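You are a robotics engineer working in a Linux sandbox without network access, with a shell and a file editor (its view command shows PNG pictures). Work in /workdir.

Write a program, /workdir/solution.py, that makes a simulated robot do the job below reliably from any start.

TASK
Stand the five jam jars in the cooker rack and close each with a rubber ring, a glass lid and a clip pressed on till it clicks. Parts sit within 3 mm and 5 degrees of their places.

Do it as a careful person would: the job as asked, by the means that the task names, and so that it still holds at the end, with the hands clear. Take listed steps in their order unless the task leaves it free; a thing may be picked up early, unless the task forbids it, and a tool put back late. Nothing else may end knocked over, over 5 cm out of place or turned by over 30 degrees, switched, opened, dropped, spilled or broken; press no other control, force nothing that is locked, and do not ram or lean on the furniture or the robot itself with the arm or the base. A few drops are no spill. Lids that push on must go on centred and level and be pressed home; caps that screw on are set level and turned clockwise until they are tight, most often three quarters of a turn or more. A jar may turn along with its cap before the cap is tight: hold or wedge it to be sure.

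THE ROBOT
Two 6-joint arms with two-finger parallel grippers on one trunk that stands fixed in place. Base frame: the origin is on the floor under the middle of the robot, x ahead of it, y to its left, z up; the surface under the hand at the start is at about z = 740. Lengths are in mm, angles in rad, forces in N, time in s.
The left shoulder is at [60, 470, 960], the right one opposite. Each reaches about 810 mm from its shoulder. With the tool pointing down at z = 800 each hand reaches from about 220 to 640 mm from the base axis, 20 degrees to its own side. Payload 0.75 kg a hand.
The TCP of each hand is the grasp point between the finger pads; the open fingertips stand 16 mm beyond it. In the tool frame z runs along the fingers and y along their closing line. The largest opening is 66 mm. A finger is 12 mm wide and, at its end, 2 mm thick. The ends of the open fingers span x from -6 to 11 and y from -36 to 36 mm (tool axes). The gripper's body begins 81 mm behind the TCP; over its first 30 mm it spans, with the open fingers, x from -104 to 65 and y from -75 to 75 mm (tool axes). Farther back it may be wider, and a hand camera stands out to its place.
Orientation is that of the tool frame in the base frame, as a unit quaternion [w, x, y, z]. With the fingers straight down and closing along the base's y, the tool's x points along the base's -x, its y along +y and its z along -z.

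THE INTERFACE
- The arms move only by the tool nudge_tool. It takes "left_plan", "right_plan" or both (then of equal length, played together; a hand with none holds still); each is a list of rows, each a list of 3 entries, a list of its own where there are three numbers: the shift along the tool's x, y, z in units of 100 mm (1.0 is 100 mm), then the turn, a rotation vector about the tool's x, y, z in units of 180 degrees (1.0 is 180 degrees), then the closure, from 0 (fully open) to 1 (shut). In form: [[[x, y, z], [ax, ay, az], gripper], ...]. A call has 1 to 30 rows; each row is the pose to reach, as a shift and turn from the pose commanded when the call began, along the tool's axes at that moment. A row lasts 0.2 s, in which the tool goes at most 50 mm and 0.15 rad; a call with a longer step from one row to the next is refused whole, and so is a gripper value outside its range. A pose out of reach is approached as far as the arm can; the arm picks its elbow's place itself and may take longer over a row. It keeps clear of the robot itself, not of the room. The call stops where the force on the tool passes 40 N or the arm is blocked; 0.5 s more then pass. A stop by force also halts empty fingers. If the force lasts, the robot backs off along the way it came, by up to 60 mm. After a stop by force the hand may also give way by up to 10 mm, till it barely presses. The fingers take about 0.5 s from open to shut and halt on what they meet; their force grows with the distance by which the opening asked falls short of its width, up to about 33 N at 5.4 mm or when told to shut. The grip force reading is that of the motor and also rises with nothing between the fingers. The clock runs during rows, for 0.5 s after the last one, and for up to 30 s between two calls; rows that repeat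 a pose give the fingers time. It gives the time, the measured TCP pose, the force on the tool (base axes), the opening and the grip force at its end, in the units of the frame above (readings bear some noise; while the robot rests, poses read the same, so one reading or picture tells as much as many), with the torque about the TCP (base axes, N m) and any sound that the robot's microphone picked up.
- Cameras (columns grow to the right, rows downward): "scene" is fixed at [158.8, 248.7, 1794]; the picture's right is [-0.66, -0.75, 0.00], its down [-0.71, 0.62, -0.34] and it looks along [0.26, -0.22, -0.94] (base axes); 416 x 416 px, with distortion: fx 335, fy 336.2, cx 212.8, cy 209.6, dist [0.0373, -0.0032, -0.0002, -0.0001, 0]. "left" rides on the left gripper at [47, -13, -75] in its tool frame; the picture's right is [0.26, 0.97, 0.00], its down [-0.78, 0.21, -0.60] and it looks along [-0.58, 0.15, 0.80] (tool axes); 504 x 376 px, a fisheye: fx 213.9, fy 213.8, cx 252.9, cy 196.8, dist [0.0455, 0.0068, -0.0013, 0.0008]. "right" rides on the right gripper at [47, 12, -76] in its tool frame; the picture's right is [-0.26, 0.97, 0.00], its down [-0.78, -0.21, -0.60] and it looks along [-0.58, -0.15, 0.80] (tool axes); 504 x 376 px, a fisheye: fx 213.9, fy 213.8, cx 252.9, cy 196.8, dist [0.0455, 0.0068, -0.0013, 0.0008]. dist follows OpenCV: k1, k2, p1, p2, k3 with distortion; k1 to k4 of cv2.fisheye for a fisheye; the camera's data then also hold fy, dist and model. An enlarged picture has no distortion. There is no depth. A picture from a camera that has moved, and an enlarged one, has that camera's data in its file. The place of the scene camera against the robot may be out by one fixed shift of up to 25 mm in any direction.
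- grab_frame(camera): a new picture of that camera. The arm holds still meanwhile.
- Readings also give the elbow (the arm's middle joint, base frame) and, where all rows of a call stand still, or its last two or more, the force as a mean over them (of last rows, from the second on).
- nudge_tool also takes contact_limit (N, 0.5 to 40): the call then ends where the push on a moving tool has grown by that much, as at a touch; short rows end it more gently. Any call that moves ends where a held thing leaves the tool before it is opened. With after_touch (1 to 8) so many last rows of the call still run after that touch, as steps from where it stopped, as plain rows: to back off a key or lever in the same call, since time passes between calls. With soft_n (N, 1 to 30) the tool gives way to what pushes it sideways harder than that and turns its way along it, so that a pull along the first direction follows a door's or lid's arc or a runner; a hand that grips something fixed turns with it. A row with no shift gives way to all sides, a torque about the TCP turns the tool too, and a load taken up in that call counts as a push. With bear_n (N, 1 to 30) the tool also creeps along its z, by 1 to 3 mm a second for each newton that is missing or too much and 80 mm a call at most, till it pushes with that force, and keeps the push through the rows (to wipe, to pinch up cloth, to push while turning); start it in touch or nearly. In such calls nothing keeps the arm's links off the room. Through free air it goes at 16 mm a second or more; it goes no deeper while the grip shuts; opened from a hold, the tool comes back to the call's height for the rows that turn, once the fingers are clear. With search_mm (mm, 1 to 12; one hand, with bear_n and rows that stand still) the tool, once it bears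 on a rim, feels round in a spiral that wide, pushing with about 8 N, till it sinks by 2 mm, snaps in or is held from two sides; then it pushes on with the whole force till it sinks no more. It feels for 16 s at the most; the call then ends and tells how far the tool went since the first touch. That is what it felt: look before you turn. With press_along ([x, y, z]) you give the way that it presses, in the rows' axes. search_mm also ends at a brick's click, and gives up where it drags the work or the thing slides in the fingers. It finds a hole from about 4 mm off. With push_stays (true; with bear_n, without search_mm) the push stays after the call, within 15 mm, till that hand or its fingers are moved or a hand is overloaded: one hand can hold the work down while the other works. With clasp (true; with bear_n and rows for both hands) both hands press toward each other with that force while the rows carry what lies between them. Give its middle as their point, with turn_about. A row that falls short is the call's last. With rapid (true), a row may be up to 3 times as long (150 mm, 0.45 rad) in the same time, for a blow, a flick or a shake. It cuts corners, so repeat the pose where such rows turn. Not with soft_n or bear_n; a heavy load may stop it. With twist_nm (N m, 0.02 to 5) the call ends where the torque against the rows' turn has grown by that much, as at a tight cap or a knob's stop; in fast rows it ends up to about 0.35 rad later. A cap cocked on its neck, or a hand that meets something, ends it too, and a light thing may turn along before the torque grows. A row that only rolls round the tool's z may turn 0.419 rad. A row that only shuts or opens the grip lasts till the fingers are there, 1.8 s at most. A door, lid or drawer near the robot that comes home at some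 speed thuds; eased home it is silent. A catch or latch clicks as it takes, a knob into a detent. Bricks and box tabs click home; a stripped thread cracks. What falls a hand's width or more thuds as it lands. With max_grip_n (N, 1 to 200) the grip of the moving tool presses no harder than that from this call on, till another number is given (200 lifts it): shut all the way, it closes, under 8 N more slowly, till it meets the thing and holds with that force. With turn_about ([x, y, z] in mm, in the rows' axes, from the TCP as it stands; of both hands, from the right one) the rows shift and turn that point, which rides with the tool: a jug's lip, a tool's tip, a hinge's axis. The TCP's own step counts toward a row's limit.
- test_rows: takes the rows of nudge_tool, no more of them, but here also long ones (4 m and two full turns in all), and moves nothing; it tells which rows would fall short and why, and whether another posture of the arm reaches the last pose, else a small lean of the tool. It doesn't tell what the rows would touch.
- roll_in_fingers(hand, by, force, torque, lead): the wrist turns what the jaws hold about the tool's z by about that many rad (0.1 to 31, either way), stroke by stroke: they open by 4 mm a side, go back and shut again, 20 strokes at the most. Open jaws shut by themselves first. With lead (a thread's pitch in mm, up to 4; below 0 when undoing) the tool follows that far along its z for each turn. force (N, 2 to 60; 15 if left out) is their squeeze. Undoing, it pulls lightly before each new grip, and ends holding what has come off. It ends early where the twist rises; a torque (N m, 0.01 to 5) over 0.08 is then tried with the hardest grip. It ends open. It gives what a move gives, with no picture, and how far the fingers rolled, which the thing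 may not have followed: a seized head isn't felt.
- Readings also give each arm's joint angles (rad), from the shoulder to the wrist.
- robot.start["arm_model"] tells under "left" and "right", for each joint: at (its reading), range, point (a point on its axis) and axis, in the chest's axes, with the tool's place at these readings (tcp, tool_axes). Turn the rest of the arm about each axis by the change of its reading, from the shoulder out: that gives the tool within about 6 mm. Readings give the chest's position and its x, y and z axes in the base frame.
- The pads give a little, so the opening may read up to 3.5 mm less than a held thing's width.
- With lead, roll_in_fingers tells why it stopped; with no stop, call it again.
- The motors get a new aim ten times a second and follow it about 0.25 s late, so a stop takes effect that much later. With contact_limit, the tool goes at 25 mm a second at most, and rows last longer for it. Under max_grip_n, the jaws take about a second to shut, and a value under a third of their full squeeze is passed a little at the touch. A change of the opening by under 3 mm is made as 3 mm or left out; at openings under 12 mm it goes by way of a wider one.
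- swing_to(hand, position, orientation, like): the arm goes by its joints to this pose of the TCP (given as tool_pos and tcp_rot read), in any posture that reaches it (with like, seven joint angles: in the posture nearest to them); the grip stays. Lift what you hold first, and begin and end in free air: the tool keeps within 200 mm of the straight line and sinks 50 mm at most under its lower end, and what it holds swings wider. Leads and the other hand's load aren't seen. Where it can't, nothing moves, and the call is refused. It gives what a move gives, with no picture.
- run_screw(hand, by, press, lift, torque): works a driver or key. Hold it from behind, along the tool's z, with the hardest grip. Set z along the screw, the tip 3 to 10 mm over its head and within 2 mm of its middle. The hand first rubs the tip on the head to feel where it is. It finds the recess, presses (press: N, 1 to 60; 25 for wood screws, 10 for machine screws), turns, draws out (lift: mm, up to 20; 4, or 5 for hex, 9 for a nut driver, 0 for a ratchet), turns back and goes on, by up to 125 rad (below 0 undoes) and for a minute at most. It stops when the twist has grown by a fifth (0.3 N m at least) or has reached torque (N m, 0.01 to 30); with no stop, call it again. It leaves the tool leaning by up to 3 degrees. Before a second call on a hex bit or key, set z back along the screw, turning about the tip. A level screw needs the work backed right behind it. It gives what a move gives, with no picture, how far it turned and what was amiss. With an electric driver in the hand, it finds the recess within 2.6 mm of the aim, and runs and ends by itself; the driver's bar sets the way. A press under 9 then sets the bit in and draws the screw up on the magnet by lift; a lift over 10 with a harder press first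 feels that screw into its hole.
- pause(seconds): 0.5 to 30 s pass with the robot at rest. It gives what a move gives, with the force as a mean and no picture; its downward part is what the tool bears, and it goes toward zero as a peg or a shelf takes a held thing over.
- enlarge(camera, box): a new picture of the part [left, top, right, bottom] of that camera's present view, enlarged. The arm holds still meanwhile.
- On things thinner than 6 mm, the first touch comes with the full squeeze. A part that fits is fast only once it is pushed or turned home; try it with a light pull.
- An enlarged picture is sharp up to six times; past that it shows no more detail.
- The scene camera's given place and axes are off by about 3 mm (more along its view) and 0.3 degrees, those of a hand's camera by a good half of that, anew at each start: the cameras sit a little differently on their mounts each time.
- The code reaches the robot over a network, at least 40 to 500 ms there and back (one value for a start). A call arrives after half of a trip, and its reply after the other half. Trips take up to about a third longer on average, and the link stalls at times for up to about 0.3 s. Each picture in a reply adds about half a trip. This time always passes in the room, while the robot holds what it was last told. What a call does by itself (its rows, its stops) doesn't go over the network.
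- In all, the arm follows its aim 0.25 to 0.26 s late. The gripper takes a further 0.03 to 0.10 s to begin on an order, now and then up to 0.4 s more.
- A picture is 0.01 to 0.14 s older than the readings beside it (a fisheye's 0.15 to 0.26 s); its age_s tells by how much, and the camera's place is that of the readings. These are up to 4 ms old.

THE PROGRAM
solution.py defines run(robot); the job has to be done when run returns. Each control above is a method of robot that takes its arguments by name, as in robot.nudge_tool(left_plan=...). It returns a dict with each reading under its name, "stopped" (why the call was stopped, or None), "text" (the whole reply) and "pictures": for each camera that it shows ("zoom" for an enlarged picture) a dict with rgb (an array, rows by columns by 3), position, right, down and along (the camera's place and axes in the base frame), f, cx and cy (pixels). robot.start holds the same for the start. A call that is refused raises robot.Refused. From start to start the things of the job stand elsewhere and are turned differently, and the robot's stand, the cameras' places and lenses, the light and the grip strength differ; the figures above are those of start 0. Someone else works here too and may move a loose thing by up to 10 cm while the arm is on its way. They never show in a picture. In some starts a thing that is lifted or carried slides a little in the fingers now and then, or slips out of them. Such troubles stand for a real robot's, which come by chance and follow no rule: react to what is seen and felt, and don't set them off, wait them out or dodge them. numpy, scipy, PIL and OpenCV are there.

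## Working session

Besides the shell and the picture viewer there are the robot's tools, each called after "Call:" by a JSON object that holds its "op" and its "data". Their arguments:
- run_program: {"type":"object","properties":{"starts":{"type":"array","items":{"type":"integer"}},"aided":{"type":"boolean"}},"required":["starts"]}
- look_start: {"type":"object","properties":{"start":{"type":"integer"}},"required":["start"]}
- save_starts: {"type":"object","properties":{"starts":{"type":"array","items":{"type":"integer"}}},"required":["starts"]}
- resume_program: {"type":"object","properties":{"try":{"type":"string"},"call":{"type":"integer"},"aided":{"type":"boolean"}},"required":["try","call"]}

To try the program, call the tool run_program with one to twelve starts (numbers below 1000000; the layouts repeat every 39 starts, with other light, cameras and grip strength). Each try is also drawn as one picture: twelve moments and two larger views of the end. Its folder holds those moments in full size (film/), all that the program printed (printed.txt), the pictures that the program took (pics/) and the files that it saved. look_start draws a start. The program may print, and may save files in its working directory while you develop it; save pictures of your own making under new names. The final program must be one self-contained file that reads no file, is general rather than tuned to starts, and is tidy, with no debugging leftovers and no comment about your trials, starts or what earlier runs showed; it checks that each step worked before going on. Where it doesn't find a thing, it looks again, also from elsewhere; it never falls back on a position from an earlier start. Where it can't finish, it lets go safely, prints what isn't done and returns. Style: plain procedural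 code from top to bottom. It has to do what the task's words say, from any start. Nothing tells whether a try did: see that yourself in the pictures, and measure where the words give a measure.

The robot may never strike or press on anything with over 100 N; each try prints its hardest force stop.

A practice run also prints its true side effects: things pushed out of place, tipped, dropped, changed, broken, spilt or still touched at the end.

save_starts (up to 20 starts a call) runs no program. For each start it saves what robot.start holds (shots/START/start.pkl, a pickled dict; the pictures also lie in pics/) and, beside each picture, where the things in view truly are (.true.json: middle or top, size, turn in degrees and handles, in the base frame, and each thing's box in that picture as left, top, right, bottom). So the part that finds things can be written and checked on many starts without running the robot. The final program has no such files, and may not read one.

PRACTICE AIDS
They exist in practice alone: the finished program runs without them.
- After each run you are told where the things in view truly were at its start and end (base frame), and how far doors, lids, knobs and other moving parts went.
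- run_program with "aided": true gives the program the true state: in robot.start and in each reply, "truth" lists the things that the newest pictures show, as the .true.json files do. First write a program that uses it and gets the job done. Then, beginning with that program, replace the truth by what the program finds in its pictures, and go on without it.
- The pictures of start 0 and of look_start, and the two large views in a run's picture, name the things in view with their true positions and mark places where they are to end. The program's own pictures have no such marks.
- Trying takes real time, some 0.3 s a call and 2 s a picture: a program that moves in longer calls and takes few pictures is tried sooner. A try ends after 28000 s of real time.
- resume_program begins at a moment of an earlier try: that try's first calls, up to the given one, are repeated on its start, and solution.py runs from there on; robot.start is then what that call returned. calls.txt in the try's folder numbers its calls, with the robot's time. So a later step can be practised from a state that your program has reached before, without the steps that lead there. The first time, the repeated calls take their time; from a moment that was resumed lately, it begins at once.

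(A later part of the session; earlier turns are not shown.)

```bash
cd /workdir && cat src/a_core.py
```

```text
"""Stand five jam jars in the cooker rack and close each with a ring, a lid and a clip."""
import cv2
import numpy as np
from scipy.optimize import least_squares
from scipy.spatial.transform import Rotation

# ---------------------------------------------------------------- geometry (mm, rad)

TABLE = 740.0
UP = np.array([0.0, 0.0, 1.0])
LEVEL = 0 * UP, np.eye(3)
SIDE = {"left": -1.0, "right": 1.0}
UPPER_ARM = np.array([60.0, 0.0, 300.0])
FOREARM = 300.0
HAND = 199.75
JOINT_LOW = np.array([-2.9, -1.7, 0.45, -2.0, -1.7, -2.95])
JOINT_HIGH = np.array([2.9, 1.22, 2.95, 2.0, 2.12, 2.95])
TRUNK_EDGE = np.array([168.0, 831.0])
HAND_BALLS = np.array([[0, -33, -3, 27], [0, 33, -3, 27], [0, -21, -76, 62], [0, 21, -76, 62], [-45, 0, -105, 66.0]])
USUAL_LAG = np.array([[0, -22, -9, 0, 0, 0], [5.5, 13, 5, 3, 2, 4]]).T * 1e-3


def turn(vector):
    return cv2.Rodrigues(np.asarray(vector, float))[0]


def turn_vector(matrix):
    return Rotation.from_matrix(matrix).as_rotvec()


def rot_y(angle):
    c, s = np.cos(angle), np.sin(angle)
    return np.array([[c, 0 * c, -s], [0 * c, 1 + 0 * c, 0 * c], [s, 0 * c, c]]).T


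def rot_z(angle):
    c, s = np.cos(angle), np.sin(angle)
    return np.array([[c, s, 0 * c], [-s, c, 0 * c], [0 * c, 0 * c, 1 + 0 * c]]).T


def undone(axes):
    return np.swapaxes(axes, -1, -2)


def wrap(angle):
    return (angle + np.pi) % (2 * np.pi) - np.pi


def heading(vector):
    return np.arctan2(vector[..., 1], vector[..., 0])


def flat(angle):
    return np.array([np.cos(angle), np.sin(angle), 0.0])


def at_height(point, z):
    return np.array([point[0], point[1], z], float)


def apart(a, b):
    return np.hypot(a[..., 0] - b[..., 0], a[..., 1] - b[..., 1])


def aim(azimuth, lean):
    """Tool axes with the fingers down, leaning by lean toward azimuth and closing level."""
    return rot_z(azimuth) @ rot_y(np.pi - lean)


def placed(pose, points):
    return pose[0] + np.asarray(points, float) @ pose[1].T


def composed(a, b):
    """Pose b, given in the frame of pose a. A pose is a place and a matrix of axes, or arrays of them."""
    return a[0] + (a[1] @ b[0][..., None])[..., 0], a[1] @ b[1]


def inverted(pose):
    return -pose[1].T @ pose[0], pose[1].T


def raised(pose, height):
    return pose[0] + height * UP, pose[1]


def moved(pose, change):
    """A pose after a shift and a turn along its own axes."""
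    return composed(pose, (change[:3], turn(change[3:])))


def blend(a, b, part):
    return a[0] + (b[0] - a[0]) * part, turn(turn_vector(b[1] @ a[1].T) * part) @ a[1]


def circle(centre, radius, count=24):
    angles = (np.arange(count) + 0.5) * 2 * np.pi / count
    return np.asarray(centre, float) + radius * np.stack([np.cos(angles), np.sin(angles), 0 * angles], 1)


# ---------------------------------------------------------------- arm model

def shoulder(hand):
    return np.array([60.0, -470.0 * SIDE[hand], 960.0])


def chain(hand, q, faults=None):
    """Frames before each joint and at the tool; faults holds a small shift and turn for each."""
    s = SIDE[hand]
    turns = [rot_z(s * q[0]), rot_y(q[1]), rot_y(q[2]), rot_z(s * q[3]), rot_y(q[4]), rot_z(s * q[5]), np.eye(3)]
    links = [0 * UP, UPPER_ARM, FOREARM * UP, 0 * UP, 0 * UP, HAND * UP, 0 * UP]
    place, axes, frames = shoulder(hand), np.eye(3), []
    for k in range(7):
        if faults is not None:
            place, axes = place + axes @ faults[k, :3], axes @ turn(faults[k, 3:])
        frames.append((place, axes))
        axes = axes @ turns[k]
        place = place + axes @ links[k]
    return frames


def tool_at(hand, q, faults=None):
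    return chain(hand, q, faults)[-1]


def joints_for(hand, pose, like=None):
    """Joint angles for a pose as the motors read it, with the wrist turned as in like; out of reach, the arm is straight."""
    s, upper, bend = SIDE[hand], np.linalg.norm(UPPER_ARM), np.arctan2(UPPER_ARM[0], UPPER_ARM[2])
    wrist = pose[0] - HAND * pose[1][..., 2] - shoulder(hand)
    elbow = np.arccos(np.clip(((wrist ** 2).sum(-1) - upper ** 2 - FOREARM ** 2) / (2 * upper * FOREARM), -1, 1))
    lift = np.arctan2(apart(wrist, 0 * UP), wrist[..., 2]) - np.arctan2(FOREARM * np.sin(elbow), upper + FOREARM * np.cos(elbow))
    m = np.moveaxis(undone(rot_z(heading(wrist)) @ rot_y(lift + elbow)) @ pose[1], (-2, -1), (0, 1))
    roll = 0.0 if like is None else s * like[3]
    sign = np.where(m[0, 2] * np.cos(roll) + m[1, 2] * np.sin(roll) > (-0.3 * abs(m[1, 2]) if like is None else 0), 1.0, -1.0)
    return np.array([s * heading(wrist), lift - bend, elbow + bend, s * np.arctan2(sign * m[1, 2], sign * m[0, 2]),
                     sign * np.arccos(np.clip(m[2, 2], -1, 1)), s * np.arctan2(sign * m[2, 1], -sign * m[2, 0])])


def finger_points(gap):
    """Points along the edges of one finger and then the other, in the tool frame."""
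    return np.array([(x, s * y, 16 - back) for s in (-1, 1) for back in (0, 12, 28, 46, 66)
                     for x in (-1.35 - 0.36 * back, 9 + 0.1 * back) for y in (gap / 2, gap / 2 + 2 + min(0.55 * back, 30))])


ARM = {}
HEARD = []
FAULT_SPREAD = np.array([[40, 40, 8, .006, .006, .08],
                         [1.5, 1.5, 1.5, .005, .025, .005],
                         [1.5, 1.5, 1.5, .005, .025, .005],
                         [2, 2, 1.5, .008, .008, .06],
                         [2, 2, 1.5, .005, .06, .005],
                         [1.5, 1.5, 1.5, .005, .005, .06],
                         [2, 2, 2, .004, .004, .004]])


def true_pose(hand):
    arm = ARM[hand]
    return tool_at(hand, arm["q"], arm["faults"])


def joints_to_reach(hand, pose, like=None, rounds=5):
    """What the joints must read for the tool to be truly at this pose."""
    q = joints_for(hand, pose, like)
    for _ in range(rounds):
        plain, real = tool_at(hand, q), tool_at(hand, q, ARM[hand]["faults"])
        q = joints_for(hand, (pose[0] + plain[0] - real[0], pose[1] @ undone(real[1]) @ plain[1]), like)
    return q


def joint_margin(hand, q):
    """How far the joints are from their limits, the wrist from being straight, and the hand from the robot's trunk."""
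    place, axes = tool_at(hand, q)
    balls = place[..., None, :] + HAND_BALLS[:, :3] @ undone(axes)
    from_trunk = (np.linalg.norm(np.maximum(balls[..., ::2] - TRUNK_EDGE, 0), axis=-1) - HAND_BALLS[:, 3]).min(-1)
    return np.min([np.minimum(q.T - JOINT_LOW, JOINT_HIGH - q.T).min(-1), abs(q[4]) - 0.22, (from_trunk - 8) / 150], 0)


def fit_faults(hand):
    """Fit the arm's faults to all poses at which its camera was truly located."""
    arm = ARM[hand]
    faults = arm["faults"].copy()
    for _ in range(5):
        rows, misses = [np.diag(1 / FAULT_SPREAD.ravel())], [-(faults / FAULT_SPREAD).ravel()]
        for q, seen in arm["located"]:
            frames = chain(hand, q, faults)
            place, axes = frames[-1]
            slope = np.hstack([np.block([[a, np.cross(a.T, place - p).T], [0 * a, a]]) for p, a in frames])
            weight = np.array([2.5, 2.5, 2.5, 500, 500, 500])
            miss = np.r_[seen[0] - place, turn_vector(seen[1] @ axes.T)] * weight
            trust = 1.0 if arm["rough"] else min(1.0, (4.0 / (np.linalg.norm(miss) + 1e-9)) ** 0.5)
            rows.append(trust * slope * weight[:, None])
            misses.append(trust * miss)
        faults += np.linalg.lstsq(np.vstack(rows), np.hstack(misses), rcond=None)[0].reshape(7, 6)
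        arm["rough"] = False
    arm["faults"] = faults


# ---------------------------------------------------------------- motion

def take_readings(reply):
    for hand in SIDE:
        w, x, y, z = reply[hand + "_tcp_rot"]
        read = np.array(reply[hand + "_tool_pos"], float), Rotation.from_quat([x, y, z, w]).as_matrix()
        ARM[hand].update(read=read, q=joints_for(hand, read, np.delete(reply[hand + "_joint angles"], 2)), gap=reply[hand + "_finger_gap"],
                         force=np.array(reply.get(hand + "_mean force", reply[hand + "_force"])))
    HEARD.extend(line for line in reply.get("text", "").splitlines() if line.startswith("heard"))
    return reply


def set_up_arms(robot):
    for hand in SIDE:
        ARM[hand] = dict(faults=np.zeros((7, 6)), located=[], views=[], rough=True, closure=0.0, parked=False, load=np.zeros((0, 3)),
                         balance=np.ones(3), lag=USUAL_LAG.copy(), doubt=np.array([np.eye(2) * 0.003 ** 2] * 6))
    take_readings(robot.start)
    for hand, arm in ARM.items():
        view = as_view(robot.start["pictures"][hand])
        place, axes = arm["sent"] = arm["read"]
        arm["lens"] = view
        arm["mount"] = axes.T @ (view["place"] - place), axes.T @ view["axes"]


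def lag_scale(hand, q):
    """The shoulder sags and rubs the more, the farther out the wrist is."""
    return np.array([1, max(apart(chain(hand, q)[4][0], shoulder(hand)), 220) / 520, 1, 1, 1, 1])


def lag_for(hand, q, way):
    """How far each joint's command must lead it; way runs from -1 (back) over 0 (at rest) to 1."""
    sag, rub = ARM[hand]["lag"].T
    return (sag + way * rub) * lag_scale(hand, q)


def learn_lag(hand, aimed, way):
    """Filter each driven joint's sag and friction from how far short of its command it came to rest."""
    arm = ARM[hand]
    seen = (aimed - arm["q"]) / lag_scale(hand, arm["q"])
    for j in np.flatnonzero(abs(way) == 1):
        slope, doubt = np.array([1, way[j]]), arm["doubt"][j]
        gain = doubt @ slope / (slope @ doubt @ slope + 0.0012 ** 2)
        arm["lag"][j] += gain * np.clip(seen[j] - slope @ arm["lag"][j], -0.015, 0.015)
        doubt -= np.outer(gain, slope @ doubt)
    arm["lag"] = np.clip(arm["lag"], USUAL_LAG - [0.022, 0.006], USUAL_LAG + [0.022, 0.006])


def send(robot, hand, poses, closures=None, **options):
    """Play commanded poses, cut into rows that the robot accepts."""
    arm = ARM[hand]
    closures = closures or [arm["closure"]] * len(poses)
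    steps, before = [], arm["sent"]
    for pose, closure in zip(poses, closures):
        count = 1 + int(max(np.linalg.norm(pose[0] - before[0]) / 48, np.linalg.norm(turn_vector(pose[1] @ before[1].T)) / 0.14))
        steps += [(blend(before, pose, (k + 1) / count), closure) for k in range(count)]
        before = pose
    for first in range(0, len(steps), 30):
        place, axes = arm["sent"]
        part = steps[first:first + 30]
        rows = [[(axes.T @ (p - place) / 100).tolist(), (turn_vector(axes.T @ a) / np.pi).tolist(), float(c)] for (p, a), c in part]
        reply = take_readings(robot.nudge_tool(**{hand + "_plan": rows}, **options))
        arm["sent"], arm["closure"] = part[-1]
        if "commanded pose is now the measured" in reply["text"]:
            arm["sent"] = arm["read"]
        if reply["stopped"]:
            break
    return reply


def follow(robot, hand, goals, step=35.0, touching=False):
    """Go through true poses on straight lines, leading each joint by its sag and friction."""
    arm = ARM[hand]
    before, first, poses = arm["read"], arm["q"], []
    q = first
    for goal in goals:
        goal = tool_at(hand, joints_to_reach(hand, goal, q))
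        count = 1 + int(max(np.linalg.norm(goal[0] - before[0]) / step, np.linalg.norm(turn_vector(goal[1] @ before[1].T)) / 0.11))
        for k in range(count):
            q, q_before = joints_for(hand, blend(before, goal, (k + 1) / count), q), q
            way = np.clip((q - q_before) * count / 0.0015, -1, 1)
            aimed = q + lag_for(hand, q, way)
            poses.append(tool_at(hand, aimed))
        before = goal
    waist_at_rest = tool_at(hand, q + lag_for(hand, q, way * [0, 1, 1, 1, 1, 1]))
    reply = send(robot, hand, poses + [poses[-1], waist_at_rest])
    arm["doubt"] += np.diag([1, 0.05]) * (0.0004 + min(0.003, 0.015 * abs(q - first).max())) ** 2
    if not (reply["stopped"] or touching or "out of reach" in reply["text"]) and abs(arm["q"][4]) > 0.2 and arm["q"][2] > 0.42:
        learn_lag(hand, aimed, way)
    return not reply["stopped"] and np.linalg.norm(arm["read"][0] - goal[0]) < 40


def by_wrist(hand, goal, point):
    """The goal, tilted a little about a point of the tool so that the wrist need only rise or sink."""
    target, lever = goal[0] + goal[1] @ point, goal[1] @ (point + HAND * UP)
    place, axes = true_pose(hand)
    wanted = target - place + HAND * axes[:, 2]
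    wanted[2] = -np.sqrt(max(lever @ lever - wanted[:2] @ wanted[:2], 1))
    tilt = np.cross(lever, wanted) / (lever @ lever)
    axes = turn(tilt * min(1, 0.02 / (np.linalg.norm(tilt) + 1e-9))) @ goal[1]
    return target - axes @ point, axes


def lower(robot, hand, goal, entry, point):
    """Come straight down to a pose, with a point of the tool in line from entry mm above it; False if held up or out of line."""
    def miss():
        return placed(true_pose(hand), point) - placed(goal, point)

    free = follow(robot, hand, [raised(goal, entry + 20)], 8)
    for height in entry + np.array([10, 1, 0, -1, -2]):
        if not free or (height <= entry and (apart(miss(), 0 * UP) < 0.9 or miss()[2] < entry - 1.5)):
            break
        free = follow(robot, hand, [by_wrist(hand, raised(goal, min(height, miss()[2] - 0.7)), point)], 4)
    free = free and apart(miss(), 0 * UP) < 3.5
    for height in np.linspace(entry, 0, 2 + int(entry // 13))[1:]:
        free = free and follow(robot, hand, [by_wrist(hand, raised(goal, height), point)], 4, touching=True) and miss()[2] < height + 5
    return free


def set_gap(robot, hand, gap, **options):
    """Ask the fingers for this opening and wait for them."""
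    closure = float(np.clip(1 - gap / 66.0, 0, 1))
    return send(robot, hand, [ARM[hand]["sent"]] * 3, [closure] * 3, **options)


def swing(robot, hand, q):
    """Move the arm by its joints, through free air; a swing that the robot refuses is made in halves."""
    arm = ARM[hand]
    arm["doubt"] += np.diag([1, 0.05]) * 0.003 ** 2
    arm["parked"] = False
    goals = [q + lag_for(hand, q, np.sign(q - arm["q"]))]
    for _ in range(24):
        place, axes = tool_at(hand, goals[-1])
        x, y, z, w = Rotation.from_matrix(axes).as_quat().tolist()
        try:
            reply = take_readings(robot.swing_to(hand=hand, position=place.tolist(), orientation=[w, x, y, z], like=np.insert(goals[-1], 2, 0).tolist()))
        except robot.Refused:
            say("SWING REFUSED", goals[-1])  #dev
            goals.append((arm["q"] + goals[-1]) / 2)
            continue
        if reply["stopped"]:
            arm["sent"] = arm["read"]
            return False
        arm["sent"] = place, axes
        goals.pop()
        if not goals:
            return not send(robot, hand, [arm["sent"]])["stopped"]
    return False


# ---------------------------------------------------------------- cameras

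def as_view(picture):
    return dict(picture, place=np.array(picture["position"], float),
                axes=turn(turn_vector(np.array([picture["right"], picture["down"], picture["along"]], float).T)))


def project(view, points):
    d = (np.asarray(points, float) - view["place"]) @ view["axes"]
    k = view.get("dist")
    if view.get("model") == "fisheye":
        radius = np.hypot(d[..., 0], d[..., 1]) + 1e-9
        angle = np.arctan2(radius, d[..., 2])
        gain = angle * np.polyval([k[3], k[2], k[1], k[0], 1], angle ** 2) / radius
    else:
        gain = 1 / np.maximum(d[..., 2], 1e-3)
        if k is not None:
            gain = gain * np.polyval([k[1], k[0], 1], np.minimum((d[..., 0] ** 2 + d[..., 1] ** 2) * gain ** 2, 2))
    return np.stack([view["cx"] + view["f"] * gain * d[..., 0], view["cy"] + view.get("fy", view["f"]) * gain * d[..., 1]], -1)


def seen_from(view, hand, pose):
    """The same picture with its camera put where it is when the tool has this pose."""
    place, axes = ARM[hand]["mount"]
    return dict(view, place=pose[0] + pose[1] @ place, axes=pose[1] @ axes)


def tool_of(view, hand):
    place, axes = ARM[hand]["mount"]
    tool_axes = view["axes"] @ axes.T
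    return view["place"] - tool_axes @ place, tool_axes


def look(robot, hand, points, margin=8):
    """An enlarged picture of these points from the hand's camera, at its true place."""
    pixels = project(seen_from(ARM[hand]["lens"], hand, true_pose(hand)), points)
    low = np.clip(pixels.min(0) - margin, [45, 0], [420, 330])
    high = np.clip(pixels.max(0) + margin, low + 30, [460, 375])
    view = as_view(robot.enlarge(camera=hand, box=[int(v) for v in (*low, *high)])["pictures"]["zoom"])
    arm = ARM[hand]
    q = joints_for(hand, (arm["read"][0], view["axes"] @ arm["mount"][1].T), arm["q"])
    hidden = np.zeros(view["rgb"].shape[:2], np.float32)
    for finger in finger_points(arm["gap"]).reshape(2, -1, 3):
        cv2.fillConvexPoly(hidden, cv2.convexHull(project(seen_from(view, hand, LEVEL), finger).clip(-9999, 9999).astype(np.int32)), 1)
    balanced = np.uint8(np.minimum(view["rgb"] * arm["balance"], 255))
    return dict(seen_from(view, hand, tool_at(hand, q, arm["faults"])), rgb=balanced, hand=hand, q=q, fingers=hidden)


def sample(image, pixels):
    grid = pixels.reshape(-1, pixels.shape[-2], 2).astype(np.float32)
    values = cv2.remap(image, grid[..., 0], grid[..., 1], cv2.INTER_LINEAR, borderMode=cv2.BORDER_CONSTANT, borderValue=[np.nan] * 4)
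    return values.reshape(pixels.shape[:-1] + image.shape[2:])


def plan_grid(centre, half, grain):
    steps = np.arange(-half, half + grain / 2, grain)
    x, y = np.meshgrid(steps, steps, indexing="ij")
    return np.stack([x, y, 0 * x], -1) + centre


def brightness(view, blur=0.7):
    return cv2.GaussianBlur(view["rgb"].astype(np.float32).mean(2), (0, 0), blur)


def log_colours(view, blur=0.8):
    return np.log(cv2.GaussianBlur(view["rgb"].astype(np.float32), (0, 0), blur) + 20)


def vivid(view):
    """The picture with much stronger colours, in which glass stands out from the white plate."""
    smooth = cv2.GaussianBlur(np.float32(view["rgb"]), (0, 0), 1.0)
    return dict(view, rgb=np.uint8(np.clip(view["rgb"] + 4 * (smooth - smooth.mean(2, keepdims=True)), 0, 255)), plain=view["rgb"])


def is_table(colours):
    return colours[..., 0] - colours[..., 1] < -0.17


def is_jam(colours):
    return (colours[..., 0] - colours[..., 1] > 0.3) & (colours[..., 1] - colours[..., 2] < 0.15)


def is_rubber(colours):
    """Orange, and more so the darker it is, since wood looks orange in the shade."""
    red, green, blue = np.moveaxis(colours, -1, 0)
    return (red - green > np.minimum(0.22 + 0.75 * (5.62 - red), 0.55)) & (green - blue > 0.18)


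def shifted(view, change):
    return dict(view, place=view["place"] + change[:3], axes=turn(change[3:]) @ view["axes"])


def outline_pixels(view, points, along, outward):
    """Pixels of outline points, and the unit normals there that point outward."""
    pixels = project(view, points)
    step = project(view, points + 0.1 * along) - pixels
    normals = np.stack([step[:, 1], -step[:, 0]], 1)
    normals /= np.linalg.norm(normals, axis=1)[:, None] + 1e-12
    side = ((project(view, points + 0.1 * outward) - pixels) * normals).sum(1)
    return pixels, normals * np.where(side > 0, 1, -1)[:, None]


def find_edges(image, pixels, normals, reach, least, ridge=False):
    """Along each normal, where the image falls most steeply, or where it has a thin bright line."""
    offsets = np.arange(-reach - 2, reach + 2.01, 0.5)
    values = sample(image, pixels[:, None] + normals[:, None] * offsets[None, :, None])
    if ridge:
        strength = values[:, 4:-4] - np.maximum(values[:, :-8], values[:, 8:])
    else:
        strength = values[:, 2:-6] - values[:, 6:-2]
    strength, offsets = np.nan_to_num(strength), offsets[4:-4]
    best = np.argmax(strength * (1 - 0.4 * (offsets / reach) ** 2), 1)
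    inner = np.clip(best, 1, len(offsets) - 2)
    a, b, c = (strength[np.arange(len(pixels)), inner + k] for k in (-1, 0, 1))
    offset = offsets[inner] + 0.5 * np.clip(0.5 * (a - c) / np.minimum(a - 2 * b + c, -1e-6), -1, 1)
    return pixels + normals * offset[:, None], (best == inner) & (b > least)


def round_outline(centre, radius, count, sign=1):
    outward = circle(0 * UP, 1, count)
    return centre + radius * outward, np.cross(UP, outward), sign * outward


def joined(outlines):
    return [np.vstack(part) for part in zip(*outlines)]
```

```bash
cd /workdir && cat src/e_plan.py src/dev.py
```

```text
# ---------------------------------------------------------------- choosing a hand, a hold and a way

YAWS = np.radians(np.arange(0, 360, 15))
SUMS = (np.arange(24)[:, None] + np.arange(24)) % 24
LEANS = ((8, 0.3), (20, 0.0), (32, 0.2), (43, 0.6), (53, 1.5))
FINGERTIP = np.array([[-1.35, 0, 16], [9, 0, 16]])
HOVER = 45.0
RELAY_COST = 3.0
GRAZING = 30.0
ASTRIDE = np.array([7.0, 0, 0]), rot_y(-np.pi / 2)
TIPPED = {kind: [(height * UP, rot_y(side * angle)) for side in (-1, 1)] for kind, height, angle in (("lid", 42, 2.0), ("clip", 14, 0.9))}
TAB_HOLD = 26.4
RING_DROP = 6.0
ONE_TURN = np.where(YAWS == 0, 0, np.inf)
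FAILED_GRIPS = []


def lowest_tip(pose):
    return placed(pose, FINGERTIP)[:, 2].min()


def tips_at(point, axes):
    """The tool pose with these axes whose fingertips stand on both sides of a point and reach down to its height."""
    place = point - axes @ [3.85 - 4.1 * np.clip(axes[2, 0] / 0.48, -1, 1), 0, 16]
    return place + (point[2] - lowest_tip((place, axes))) * UP, axes


def new_hold(pose, gap, widths, cost, pinch=None):
    """A tool pose in a part's frame, the opening before and on the part, the cost by turn about the part, and any point pinched."""
    return dict(pose=pose, gap=gap, widths=widths, cost=cost + 0 * YAWS, pinch=pinch)


def by_the_tab(azimuth, lean, depth, cost, roll=0):
    """A hold on the edges of a ring's tab, at its root, where it is widest; the inner corners reach this far below it.

    A roll about the tab's length brings a tab that points across the arm into reach.
    """
    axes = aim(azimuth, np.radians(lean))
    corner, higher = finger_points(0)[[0, 4] if azimuth else [2, 6]] @ axes.T
    overhang = max(0, (corner[0] - higher[0]) / (higher[2] - corner[2])) * (depth + 2)
    pose = composed((UP, turn([np.radians(roll), 0, 0])), (np.array([TAB_HOLD + overhang, 0, -1 - depth]) - corner, axes))
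    return new_hold(pose, 32 - abs(roll) / 5, (8, 15.5), cost + ONE_TURN)


def pinches(point, wall, widths, cost):
    """Holds on a wall that runs this way through a point; they serve to move a part, not to fit it."""
    return [new_hold(tips_at(point, aim(azimuth, np.radians(lean))), 17, widths, cost + extra, point)
            for azimuth in (wall, wall + np.pi) for lean, extra in LEANS + ((48, 1.0), (60, 2.0), (67, 2.5))]


def holds_of(kind):
    """Glass is taken across from any side. A ring stays round only when held by its tab. A clip is fitted by its legs."""
    if kind == "ring":
        holds = [by_the_tab(np.pi, lean, min(2.7, 8 - 10.35 * np.sin(np.radians(lean))), cost) for lean, cost in LEANS]
        holds += [by_the_tab(np.pi, 0, 2, 2.0)] + [by_the_tab(0.0, lean, 1, 2.0 + 5 * cost) for lean, cost in LEANS[:3]]
        holds += [by_the_tab(np.pi, lean, 2.7, cost, side * roll) for lean, roll, cost in ((22, 14, 1.5), (15, 27, 4.0)) for side in (-1, 1)]
        return holds + pinches(np.array([24.6, 0, -2]), np.pi / 2, (0.5, 10), np.where(np.cos(YAWS) < 0.8, 2.0, np.inf))
    if kind == "clip":
        axes = aim(0.0, np.radians(-40))
        holds = [new_hold((np.array([-6.0, 0, 6]) - axes @ FINGERTIP.mean(0), axes), 66, (58, 64), ONE_TURN)]
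        for a, b in ((CLIP_LINE[k], CLIP_LINE[k + 1]) for k in (2, 4, 5, 6, 8)):
            holds += pinches(at_height((a + b) / 2, 7), heading(b - a), (0.5, 4), 0.3 + ONE_TURN)
        return holds
    return [new_hold(tips_at((48 if kind == "jar" else 2) * UP, aim(0.0, np.radians(lean))), 66, (52, 58), cost) for lean, cost in LEANS]


HOLDS = {kind: holds_of(kind) for kind in KINDS}


def tool_for(frames, hold):
    """The tool's pose on a part in this frame, or in each of many; on a part that leans, a pinch stays upright and goes deeper."""
    if hold["pinch"] is not None:
        axes, deeper = rot_z(heading(frames[1][..., 0])), np.minimum(10 * apart(frames[1][..., 2], 0 * UP), 3)
        frames = frames[0] + (frames[1] - axes) @ hold["pinch"] - deeper[..., None] * UP, axes
    return composed(frames, hold["pose"])


def reach_cost(hand, poses):
    """How awkward it is for the arm to come down to each pose; infinite where it cannot."""
    q = joints_to_reach(hand, poses, rounds=2)
    margin = joint_margin(hand, q)
    for higher in (raised(poses, HOVER), overhead(hand, poses)) if margin.max() > 0 else ():
        there = joints_to_reach(hand, higher, q, rounds=2)
        margin = np.where((joint_margin(hand, there) > 0) & (abs(there - q)[[3, 5]].max(0) < 0.9), margin, -1)
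    return np.where(margin > 0, 4.4 * np.exp(-margin / 0.08) + 0.3 * q[3] ** 2 + 0.03 * q[5] ** 2, np.inf)


def strain(holds, frames, cylinders):
    """Costs by hand, hold and frame of having the tool at a part that lies in each of these frames.

    Grazing something is a last resort, and a grip that has failed more than once gives way to others.
    """
    poses = [tool_for(frames, hold) for hold in holds]
    room = np.array([clearance(pose, hand_points(hold["gap"]), cylinders) - 2 for pose, hold in zip(poses, holds)])
    poses = tuple(np.concatenate(part) for part in zip(*poses))
    reach = np.array([reach_cost(hand, poses).reshape(room.shape) for hand in SIDE])
    failures = sum(np.exp(-((poses[0] - place) ** 2).sum(1) / 225 - ((poses[1] - axes) ** 2).sum((1, 2)) / 0.36) for place, axes in FAILED_GRIPS)
    reach += 5 * np.maximum(failures - np.ones(room.size), 0).reshape(room.shape)
    if any(hold["gap"] < 66 for hold in holds):
        reach += 2.0 * (clearance(raised(poses, HOVER), finger_points(66), cylinders).reshape(room.shape) < 3)
    return reach + np.select([room > 0, room > -5], [4 * np.exp(-abs(room) / 5), GRAZING - 3 * room], np.inf)


def hover_over(pose):
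    """The lowest of a few heights over a pose at which the fingers can be wide open."""
    heights = HOVER + np.arange(0, 80, 15)
    room = clearance((pose[0] + np.outer(heights, UP), pose[1]), finger_points(66), obstacles())
    return heights[np.argmax(np.r_[room[:-1], np.inf] > 3)]


def turned_round(pose, turns=YAWS):
    axes = pose[1] @ rot_z(turns)
    return pose[0] + 0 * axes[..., 0], axes


def seat_of(kind, stack):
    """The frames, by yaw, that a part may have on a stack."""
    return composed(turned_round((at_height(stack["place"], SEAT[kind]), np.eye(3))), ASTRIDE if kind == "clip" else LEVEL)


def tab_cost(angle):
    """The cost of a clip whose legs stand square to this angle from a ring's tab."""
    gap = np.degrees(np.arcsin(abs(np.cos(angle))))
    return np.where(gap < 32, np.inf, 0.5 * (gap < 48))


def seat_costs(kind, stack, holds):
    """Costs by hand, hold, the hold's turn about the part, and yaw of putting a part on a stack."""
    cylinders, fitting = obstacles(stack["place"]), [hold for hold in holds if hold["pinch"] is None]
    costs = np.full((2, len(holds), 24, 24), np.inf)
    costs[:, :len(fitting)] = strain(fitting, seat_of(kind, stack), cylinders)[..., SUMS]
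    if kind == "clip":
        costs += tab_cost(YAWS - stack["tab"])
    if kind == "ring":
        for_clip = strain(HOLDS["clip"][:1], seat_of("clip", stack), cylinders)[:, 0, SUMS] + tab_cost(YAWS)[:, None]
        for_clip = np.minimum(for_clip.min(1), 8).sum(0)
        costs += for_clip - for_clip.min()
    return costs


def pick_costs(part, cylinders):
    """Costs by hand, hold and turn of taking a part.

    A ring round a stand or a jar's neck leaves no room for a pinch, and one flat on the ground none for reaching under it.
    """
    holds, pose = HOLDS[part["kind"]], part["pose"]
    necks = MAP["stands"] + [stack["place"] for stack in STACKS if stack["done"] in (1, 2)]
    snug = part["kind"] == "ring" and any(apart(pose[0], neck) < 8 for neck in necks)
    barred = [(snug and hold["pinch"] is not None) or (is_grounded(pose) and lowest_tip(hold["pose"]) < -2.5) for hold in holds]
    frames = turned_round(raised(pose, np.clip(ground_under(pose[0]) - pose[0][2], 0, 5)))
    return strain(holds, frames, cylinders) + [hold["cost"] + (np.inf if no else 0) for hold, no in zip(holds, barred)]


def free_spots():
    """Places on the bare table near the robot, well clear of everything."""
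    spots, cylinders = CELLS[::4, ::4][MAP["room"][::4, ::4] > 44], np.vstack([obstacles(), (*RACK["centre"][:2], PLATE_RADIUS, PLATE)])
    spots = spots[((apart(spots[:, None], cylinders) - cylinders[:, 2]).min(1) > 46) & (spots[:, 0] < 620) & (abs(spots[:, 1]) < 540)]
    chosen = []
    for place in sorted(spots, key=lambda place: abs(place[1]) + 0.5 * abs(place[0] - 330)):
        if all(apart(place, other) > 25 + 2 * len(chosen) for other in chosen):
            chosen.append(place)
    return chosen


def variation(tries, shape):
    """Extra costs that differ from try to try, so that a move that keeps failing gives way to others."""
    return np.random.default_rng(tries).uniform(0, max(0, tries - 3), shape)


def cheapest(parts, picks, ends, tries=0):
    """The cheapest move of one of the parts to one of the ends, each given as (costs, frames, stack)."""
    totals = np.array(picks)[:, None] + np.array([costs.min(-1) for costs, _, _ in ends])
    totals += variation(tries, (len(parts), 1) + totals.shape[2:4] + (1,))
    p, e, h, f, o = np.unravel_index(totals.argmin(), totals.shape)
    (costs, frames, stack), kind = ends[e], parts[p]["kind"]
    y = costs[h, f, o].argmin()
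    return dict(cost=totals.min(), part=parts[p], kind=kind, hand=list(SIDE)[h], hold=HOLDS[kind][f], turn=YAWS[o],
                stack=stack, end=(frames[0][y], frames[1][y]))


def plan_move(parts, stack, directly=True):
    """The next move that brings one of the parts to a stack: directly, or to a place from where that goes well.

    Such a place is a free spot on the table or, for a ring, another open jar.
    """
    kind = parts[0]["kind"]
    holds = HOLDS[kind]
    picks = [pick_costs(part, obstacles(middle_of(part))) for part in parts]
    seat = seat_costs(kind, stack, holds)
    ends = [(seat if directly else seat + np.inf, seat_of(kind, stack), stack)]
    onward = (seat.min(-1) + [hold["cost"] for hold in holds])[..., None]
    if max(onward.min(), np.min(picks)) < np.inf and cheapest(parts, picks, ends)["cost"] > RELAY_COST + np.min(picks) + onward.min():
        relays = []
        for place in free_spots():
            lying, dropped = (turned_round((place + height * UP, np.eye(3))) for height in (0, RING_DROP))
            there = strain(holds, lying, obstacles())[..., SUMS]
            relays.append((strain(holds, dropped, obstacles())[..., SUMS], there, dropped, None) if kind == "ring" else (there, there, lying, None))
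        for jar in STACKS if kind == "ring" else ():
            if jar["done"] == 1 and jar is not stack and not parts_at(jar):
                there = seat_costs(kind, jar, holds)
                relays.append((there, there, seat_of(kind, jar), jar))
        for putting, taking, frames, jar in relays:
            worth = np.minimum((taking + onward).min((0, 1, 2)), onward.min() + 12)
            ends.append((putting + worth + RELAY_COST, frames, jar))
    move = cheapest(parts, picks, ends, stack["tries"])
    return move if move["cost"] < np.inf else None


def upset_holds(kind, upset):
    """Holds on a part that lies the wrong way: glass is taken across, a clip by the edges of its arch or a leg, whichever is up."""
    azimuths, gap, widths = np.radians([-30, 0, 30, 150, 180, 210]), 66, (42, 62)
    points = placed(upset, [57 * UP, 30 * UP, 13 * UP]) - 9 * UP if kind == "jar" else [2 * UP]
    if kind == "clip":
        azimuths, gap, widths = np.radians([60, 90, 120, 240, 270, 300]), 32, (0.5, 22)
        points = placed(upset, [[12.5, 0, 7], [-18, 29.4, 7], [-18, -29.4, 7]]) - 7 * UP
        points = points[points[:, 2] > points[:, 2].max() - 2]
    return [new_hold(composed(inverted(upset), tips_at(point, aim(azimuth, lean))), gap, widths, 2 * abs(np.sin(2 * azimuth)))
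            for point in points for azimuth in azimuths for lean in np.radians(np.arange(-50, 61, 10))]


def plan_righting(part, tries):
    """The move that rights a part on a free spot: a jar is stood up; a clip or a lid is tipped past its edge and let go.

    A jar that the arm cannot stand up at once is laid there, turned so that it can.
    """
    kind = part["kind"]
    turns = {"jar": np.array([0, -0.25, 0.25, -0.5, 0.5]), "lid": YAWS, "clip": YAWS[:1]}[kind]
    upset = max(UPSETS.get(kind, [LEVEL]), key=lambda upset: upset[1][2] @ part["pose"][1][2])
    holds, ends = upset_holds(kind, upset), []
    picks = strain(holds, turned_round(part["pose"], turns), obstacles(middle_of(part))) + 4 * abs(turns) * (kind == "jar")
    picks += [hold["cost"][:1] for hold in holds] + variation(tries, picks.shape[:2] + (1,))
    easiest = np.argsort(picks.min((0, 2)))[:66]
    holds, picks = [holds[k] for k in easiest], picks[:, easiest]
    for place in free_spots():
        for righted in [composed(tipped, upset) for tipped in TIPPED[kind]] if kind in TIPPED else [LEVEL]:
            frames = composed(turned_round((place, np.eye(3))), righted)
            ends.append((strain(holds, frames, obstacles()), frames))
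        if kind == "jar":
            frames = composed(turned_round((place, np.eye(3))), upset)
            costs = strain(holds, frames, obstacles())
            ends.append((costs + (costs + ends[-1][0].min(2, keepdims=True)).min((0, 1)) + RELAY_COST, frames))
    totals = np.array([picks[..., None] + costs[:, :, None] for costs, _ in ends])
    if not np.isfinite(totals).any():
        return None
    e, h, f, o, y = np.unravel_index(totals.argmin(), totals.shape)
    return dict(cost=totals.min(), part=part, kind=kind, hand=list(SIDE)[h], hold=holds[f], turn=turns[o], stack=None,
                end=turned_round((ends[e][1][0][y], ends[e][1][1][y]), -turns[o]))


def in_the_racks_lee(part):
    """Whether a part will be much harder to take once the rack is full."""
    empty, full = (np.array(rack_cylinders([count] * len(STACKS))) for count in (0, len(KINDS)))
    return pick_costs(part, full).min() > pick_costs(part, empty).min() + RELAY_COST


# ---- development only
import pickle, sys, time, traceback
np.set_printoptions(precision=1, suppress=True, linewidth=220)
LOG=[]; OUT=open('out.txt','w'); NCALL=[0]; CAP=[1200]
def say(*a):
    print(f'[{NCALL[0]}]',*[round(float(x),2) if isinstance(x,(float,np.floating)) else x for x in a],file=OUT); OUT.flush()
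class Spy:
    def __init__(s,r): s.r=r; s.start=r.start; s.Refused=r.Refused; s.truth=r.start.get('truth')
    def __getattr__(s,n):
        f=getattr(s.r,n)
        def g(**kw):
            if NCALL[0]>CAP[0]: raise RuntimeError('cap')
            rep=f(**kw); NCALL[0]+=1
            if 'left_tool_pos' in rep and n!='enlarge': LOG.append(dict(n=n,call=NCALL[0],hands=[h for h in SIDE if h+'_plan' in kw or kw.get('hand')==h],rep={k:v for k,v in rep.items() if k not in ('pictures','truth','text')}))
            if 'truth' in rep: s.truth=rep['truth']
            if rep.get('stopped'): say('STOP',rep['stopped'][:200])
            for l in rep['text'].split('\n'):
                if any(w in l for w in ('sound','click','thud','heard','short','reach','slid')) and l!='heard: snap': say('TEXT',l[:200])
            return rep
        return g
_send=send
def send(robot,hand,poses,closures=None,**o):
    n=len(LOG); r=_send(robot,hand,poses,closures,**o); LOG[-1]['cmd']=[joints_for(hand,p,ARM[hand]['q']) for p in poses]; LOG[-1]['hand']=hand; LOG[-1]['q']=ARM[hand]['q']; LOG[-1]['tag']=TAG[0]; return r
def keep(name='state'):
    A={h:dict(a,views=[]) for h,a in ARM.items()}
    pickle.dump((A,RACK,PARTS,STACKS,MAP,NCALL[0]),open(f'{name}_{NCALL[0]}.pkl','wb')); say('kept',name)
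def restore(robot,path):
    a,r,p,st,m,n=pickle.load(open(path,'rb')); ARM.update(a); [x.setdefault('balance',np.ones(3)) for x in ARM.values()]; RACK.update(r); NCALL[0]=n; PARTS[:]=p; STACKS[:]=st; MAP.update(m); [s.update(reopened=s.get("reopened") if isinstance(s.get("reopened"),list) else []) for s in STACKS]; MAP["stands"]=m.get("stands") or [q["pose"][0] for q in p if q["pose"][0][2]>750 and q["pose"][0][2]<770]; [(q.setdefault('misfits',0),q.setdefault('seated',False)) for q in PARTS]
VIEWS=[]
_look=look
def look(robot,hand,points,margin=8):
    v=_look(robot,hand,points,margin); v['call']=NCALL[0]; v['tag']=TAG[0]; v['mount']=ARM[hand]['mount']; v['gap']=ARM[hand]['gap']; v['rack']=dict(RACK); v['tool']=tool_of(v,hand); VIEWS.append(v); return v
TAG=['']
def truth(robot,name): return [t for t in robot.start['truth'] if t['name']==name]
job=run
def run(robot):
    robot=Spy(robot); t0=time.time()
    try: main(robot)
    except Exception: say(traceback.format_exc()); print('EXC')
    keep('end'); say('real',time.time()-t0,'cpu',time.process_time())
    say('DONE',[s['done'] for s in STACKS]); [v.update(fingers=v['fingers'].astype(np.uint8)) for v in VIEWS]; pickle.dump(VIEWS,open('views.pkl','wb')); pickle.dump(LOG,open('log.pkl','wb'))
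def note(view,what,kind,pose,quality,expected):
    view.setdefault('fits',[]).append((kind,pose)); view.setdefault('notes',[]).append((what,kind,pose,quality,expected)); say(' ',what,kind,round(quality,2),pose[0]-expected[0],'deg',np.degrees(turn_vector(pose[1]@expected[1].T)))
def resume(robot,run):
    import glob
    f=sorted(glob.glob(f'/workdir/runs/{run}/state_*.pkl'),key=lambda f:int(f.split('_')[-1][:-4]))
    for p in f:
        a=pickle.load(open(p,'rb'))[0]
        if all(np.linalg.norm(a[h]['read'][0]-robot.start[h+'_tool_pos'])<4 for h in SIDE): restore(robot,p); return say('resumed',p)
    raise RuntimeError('no state')
```

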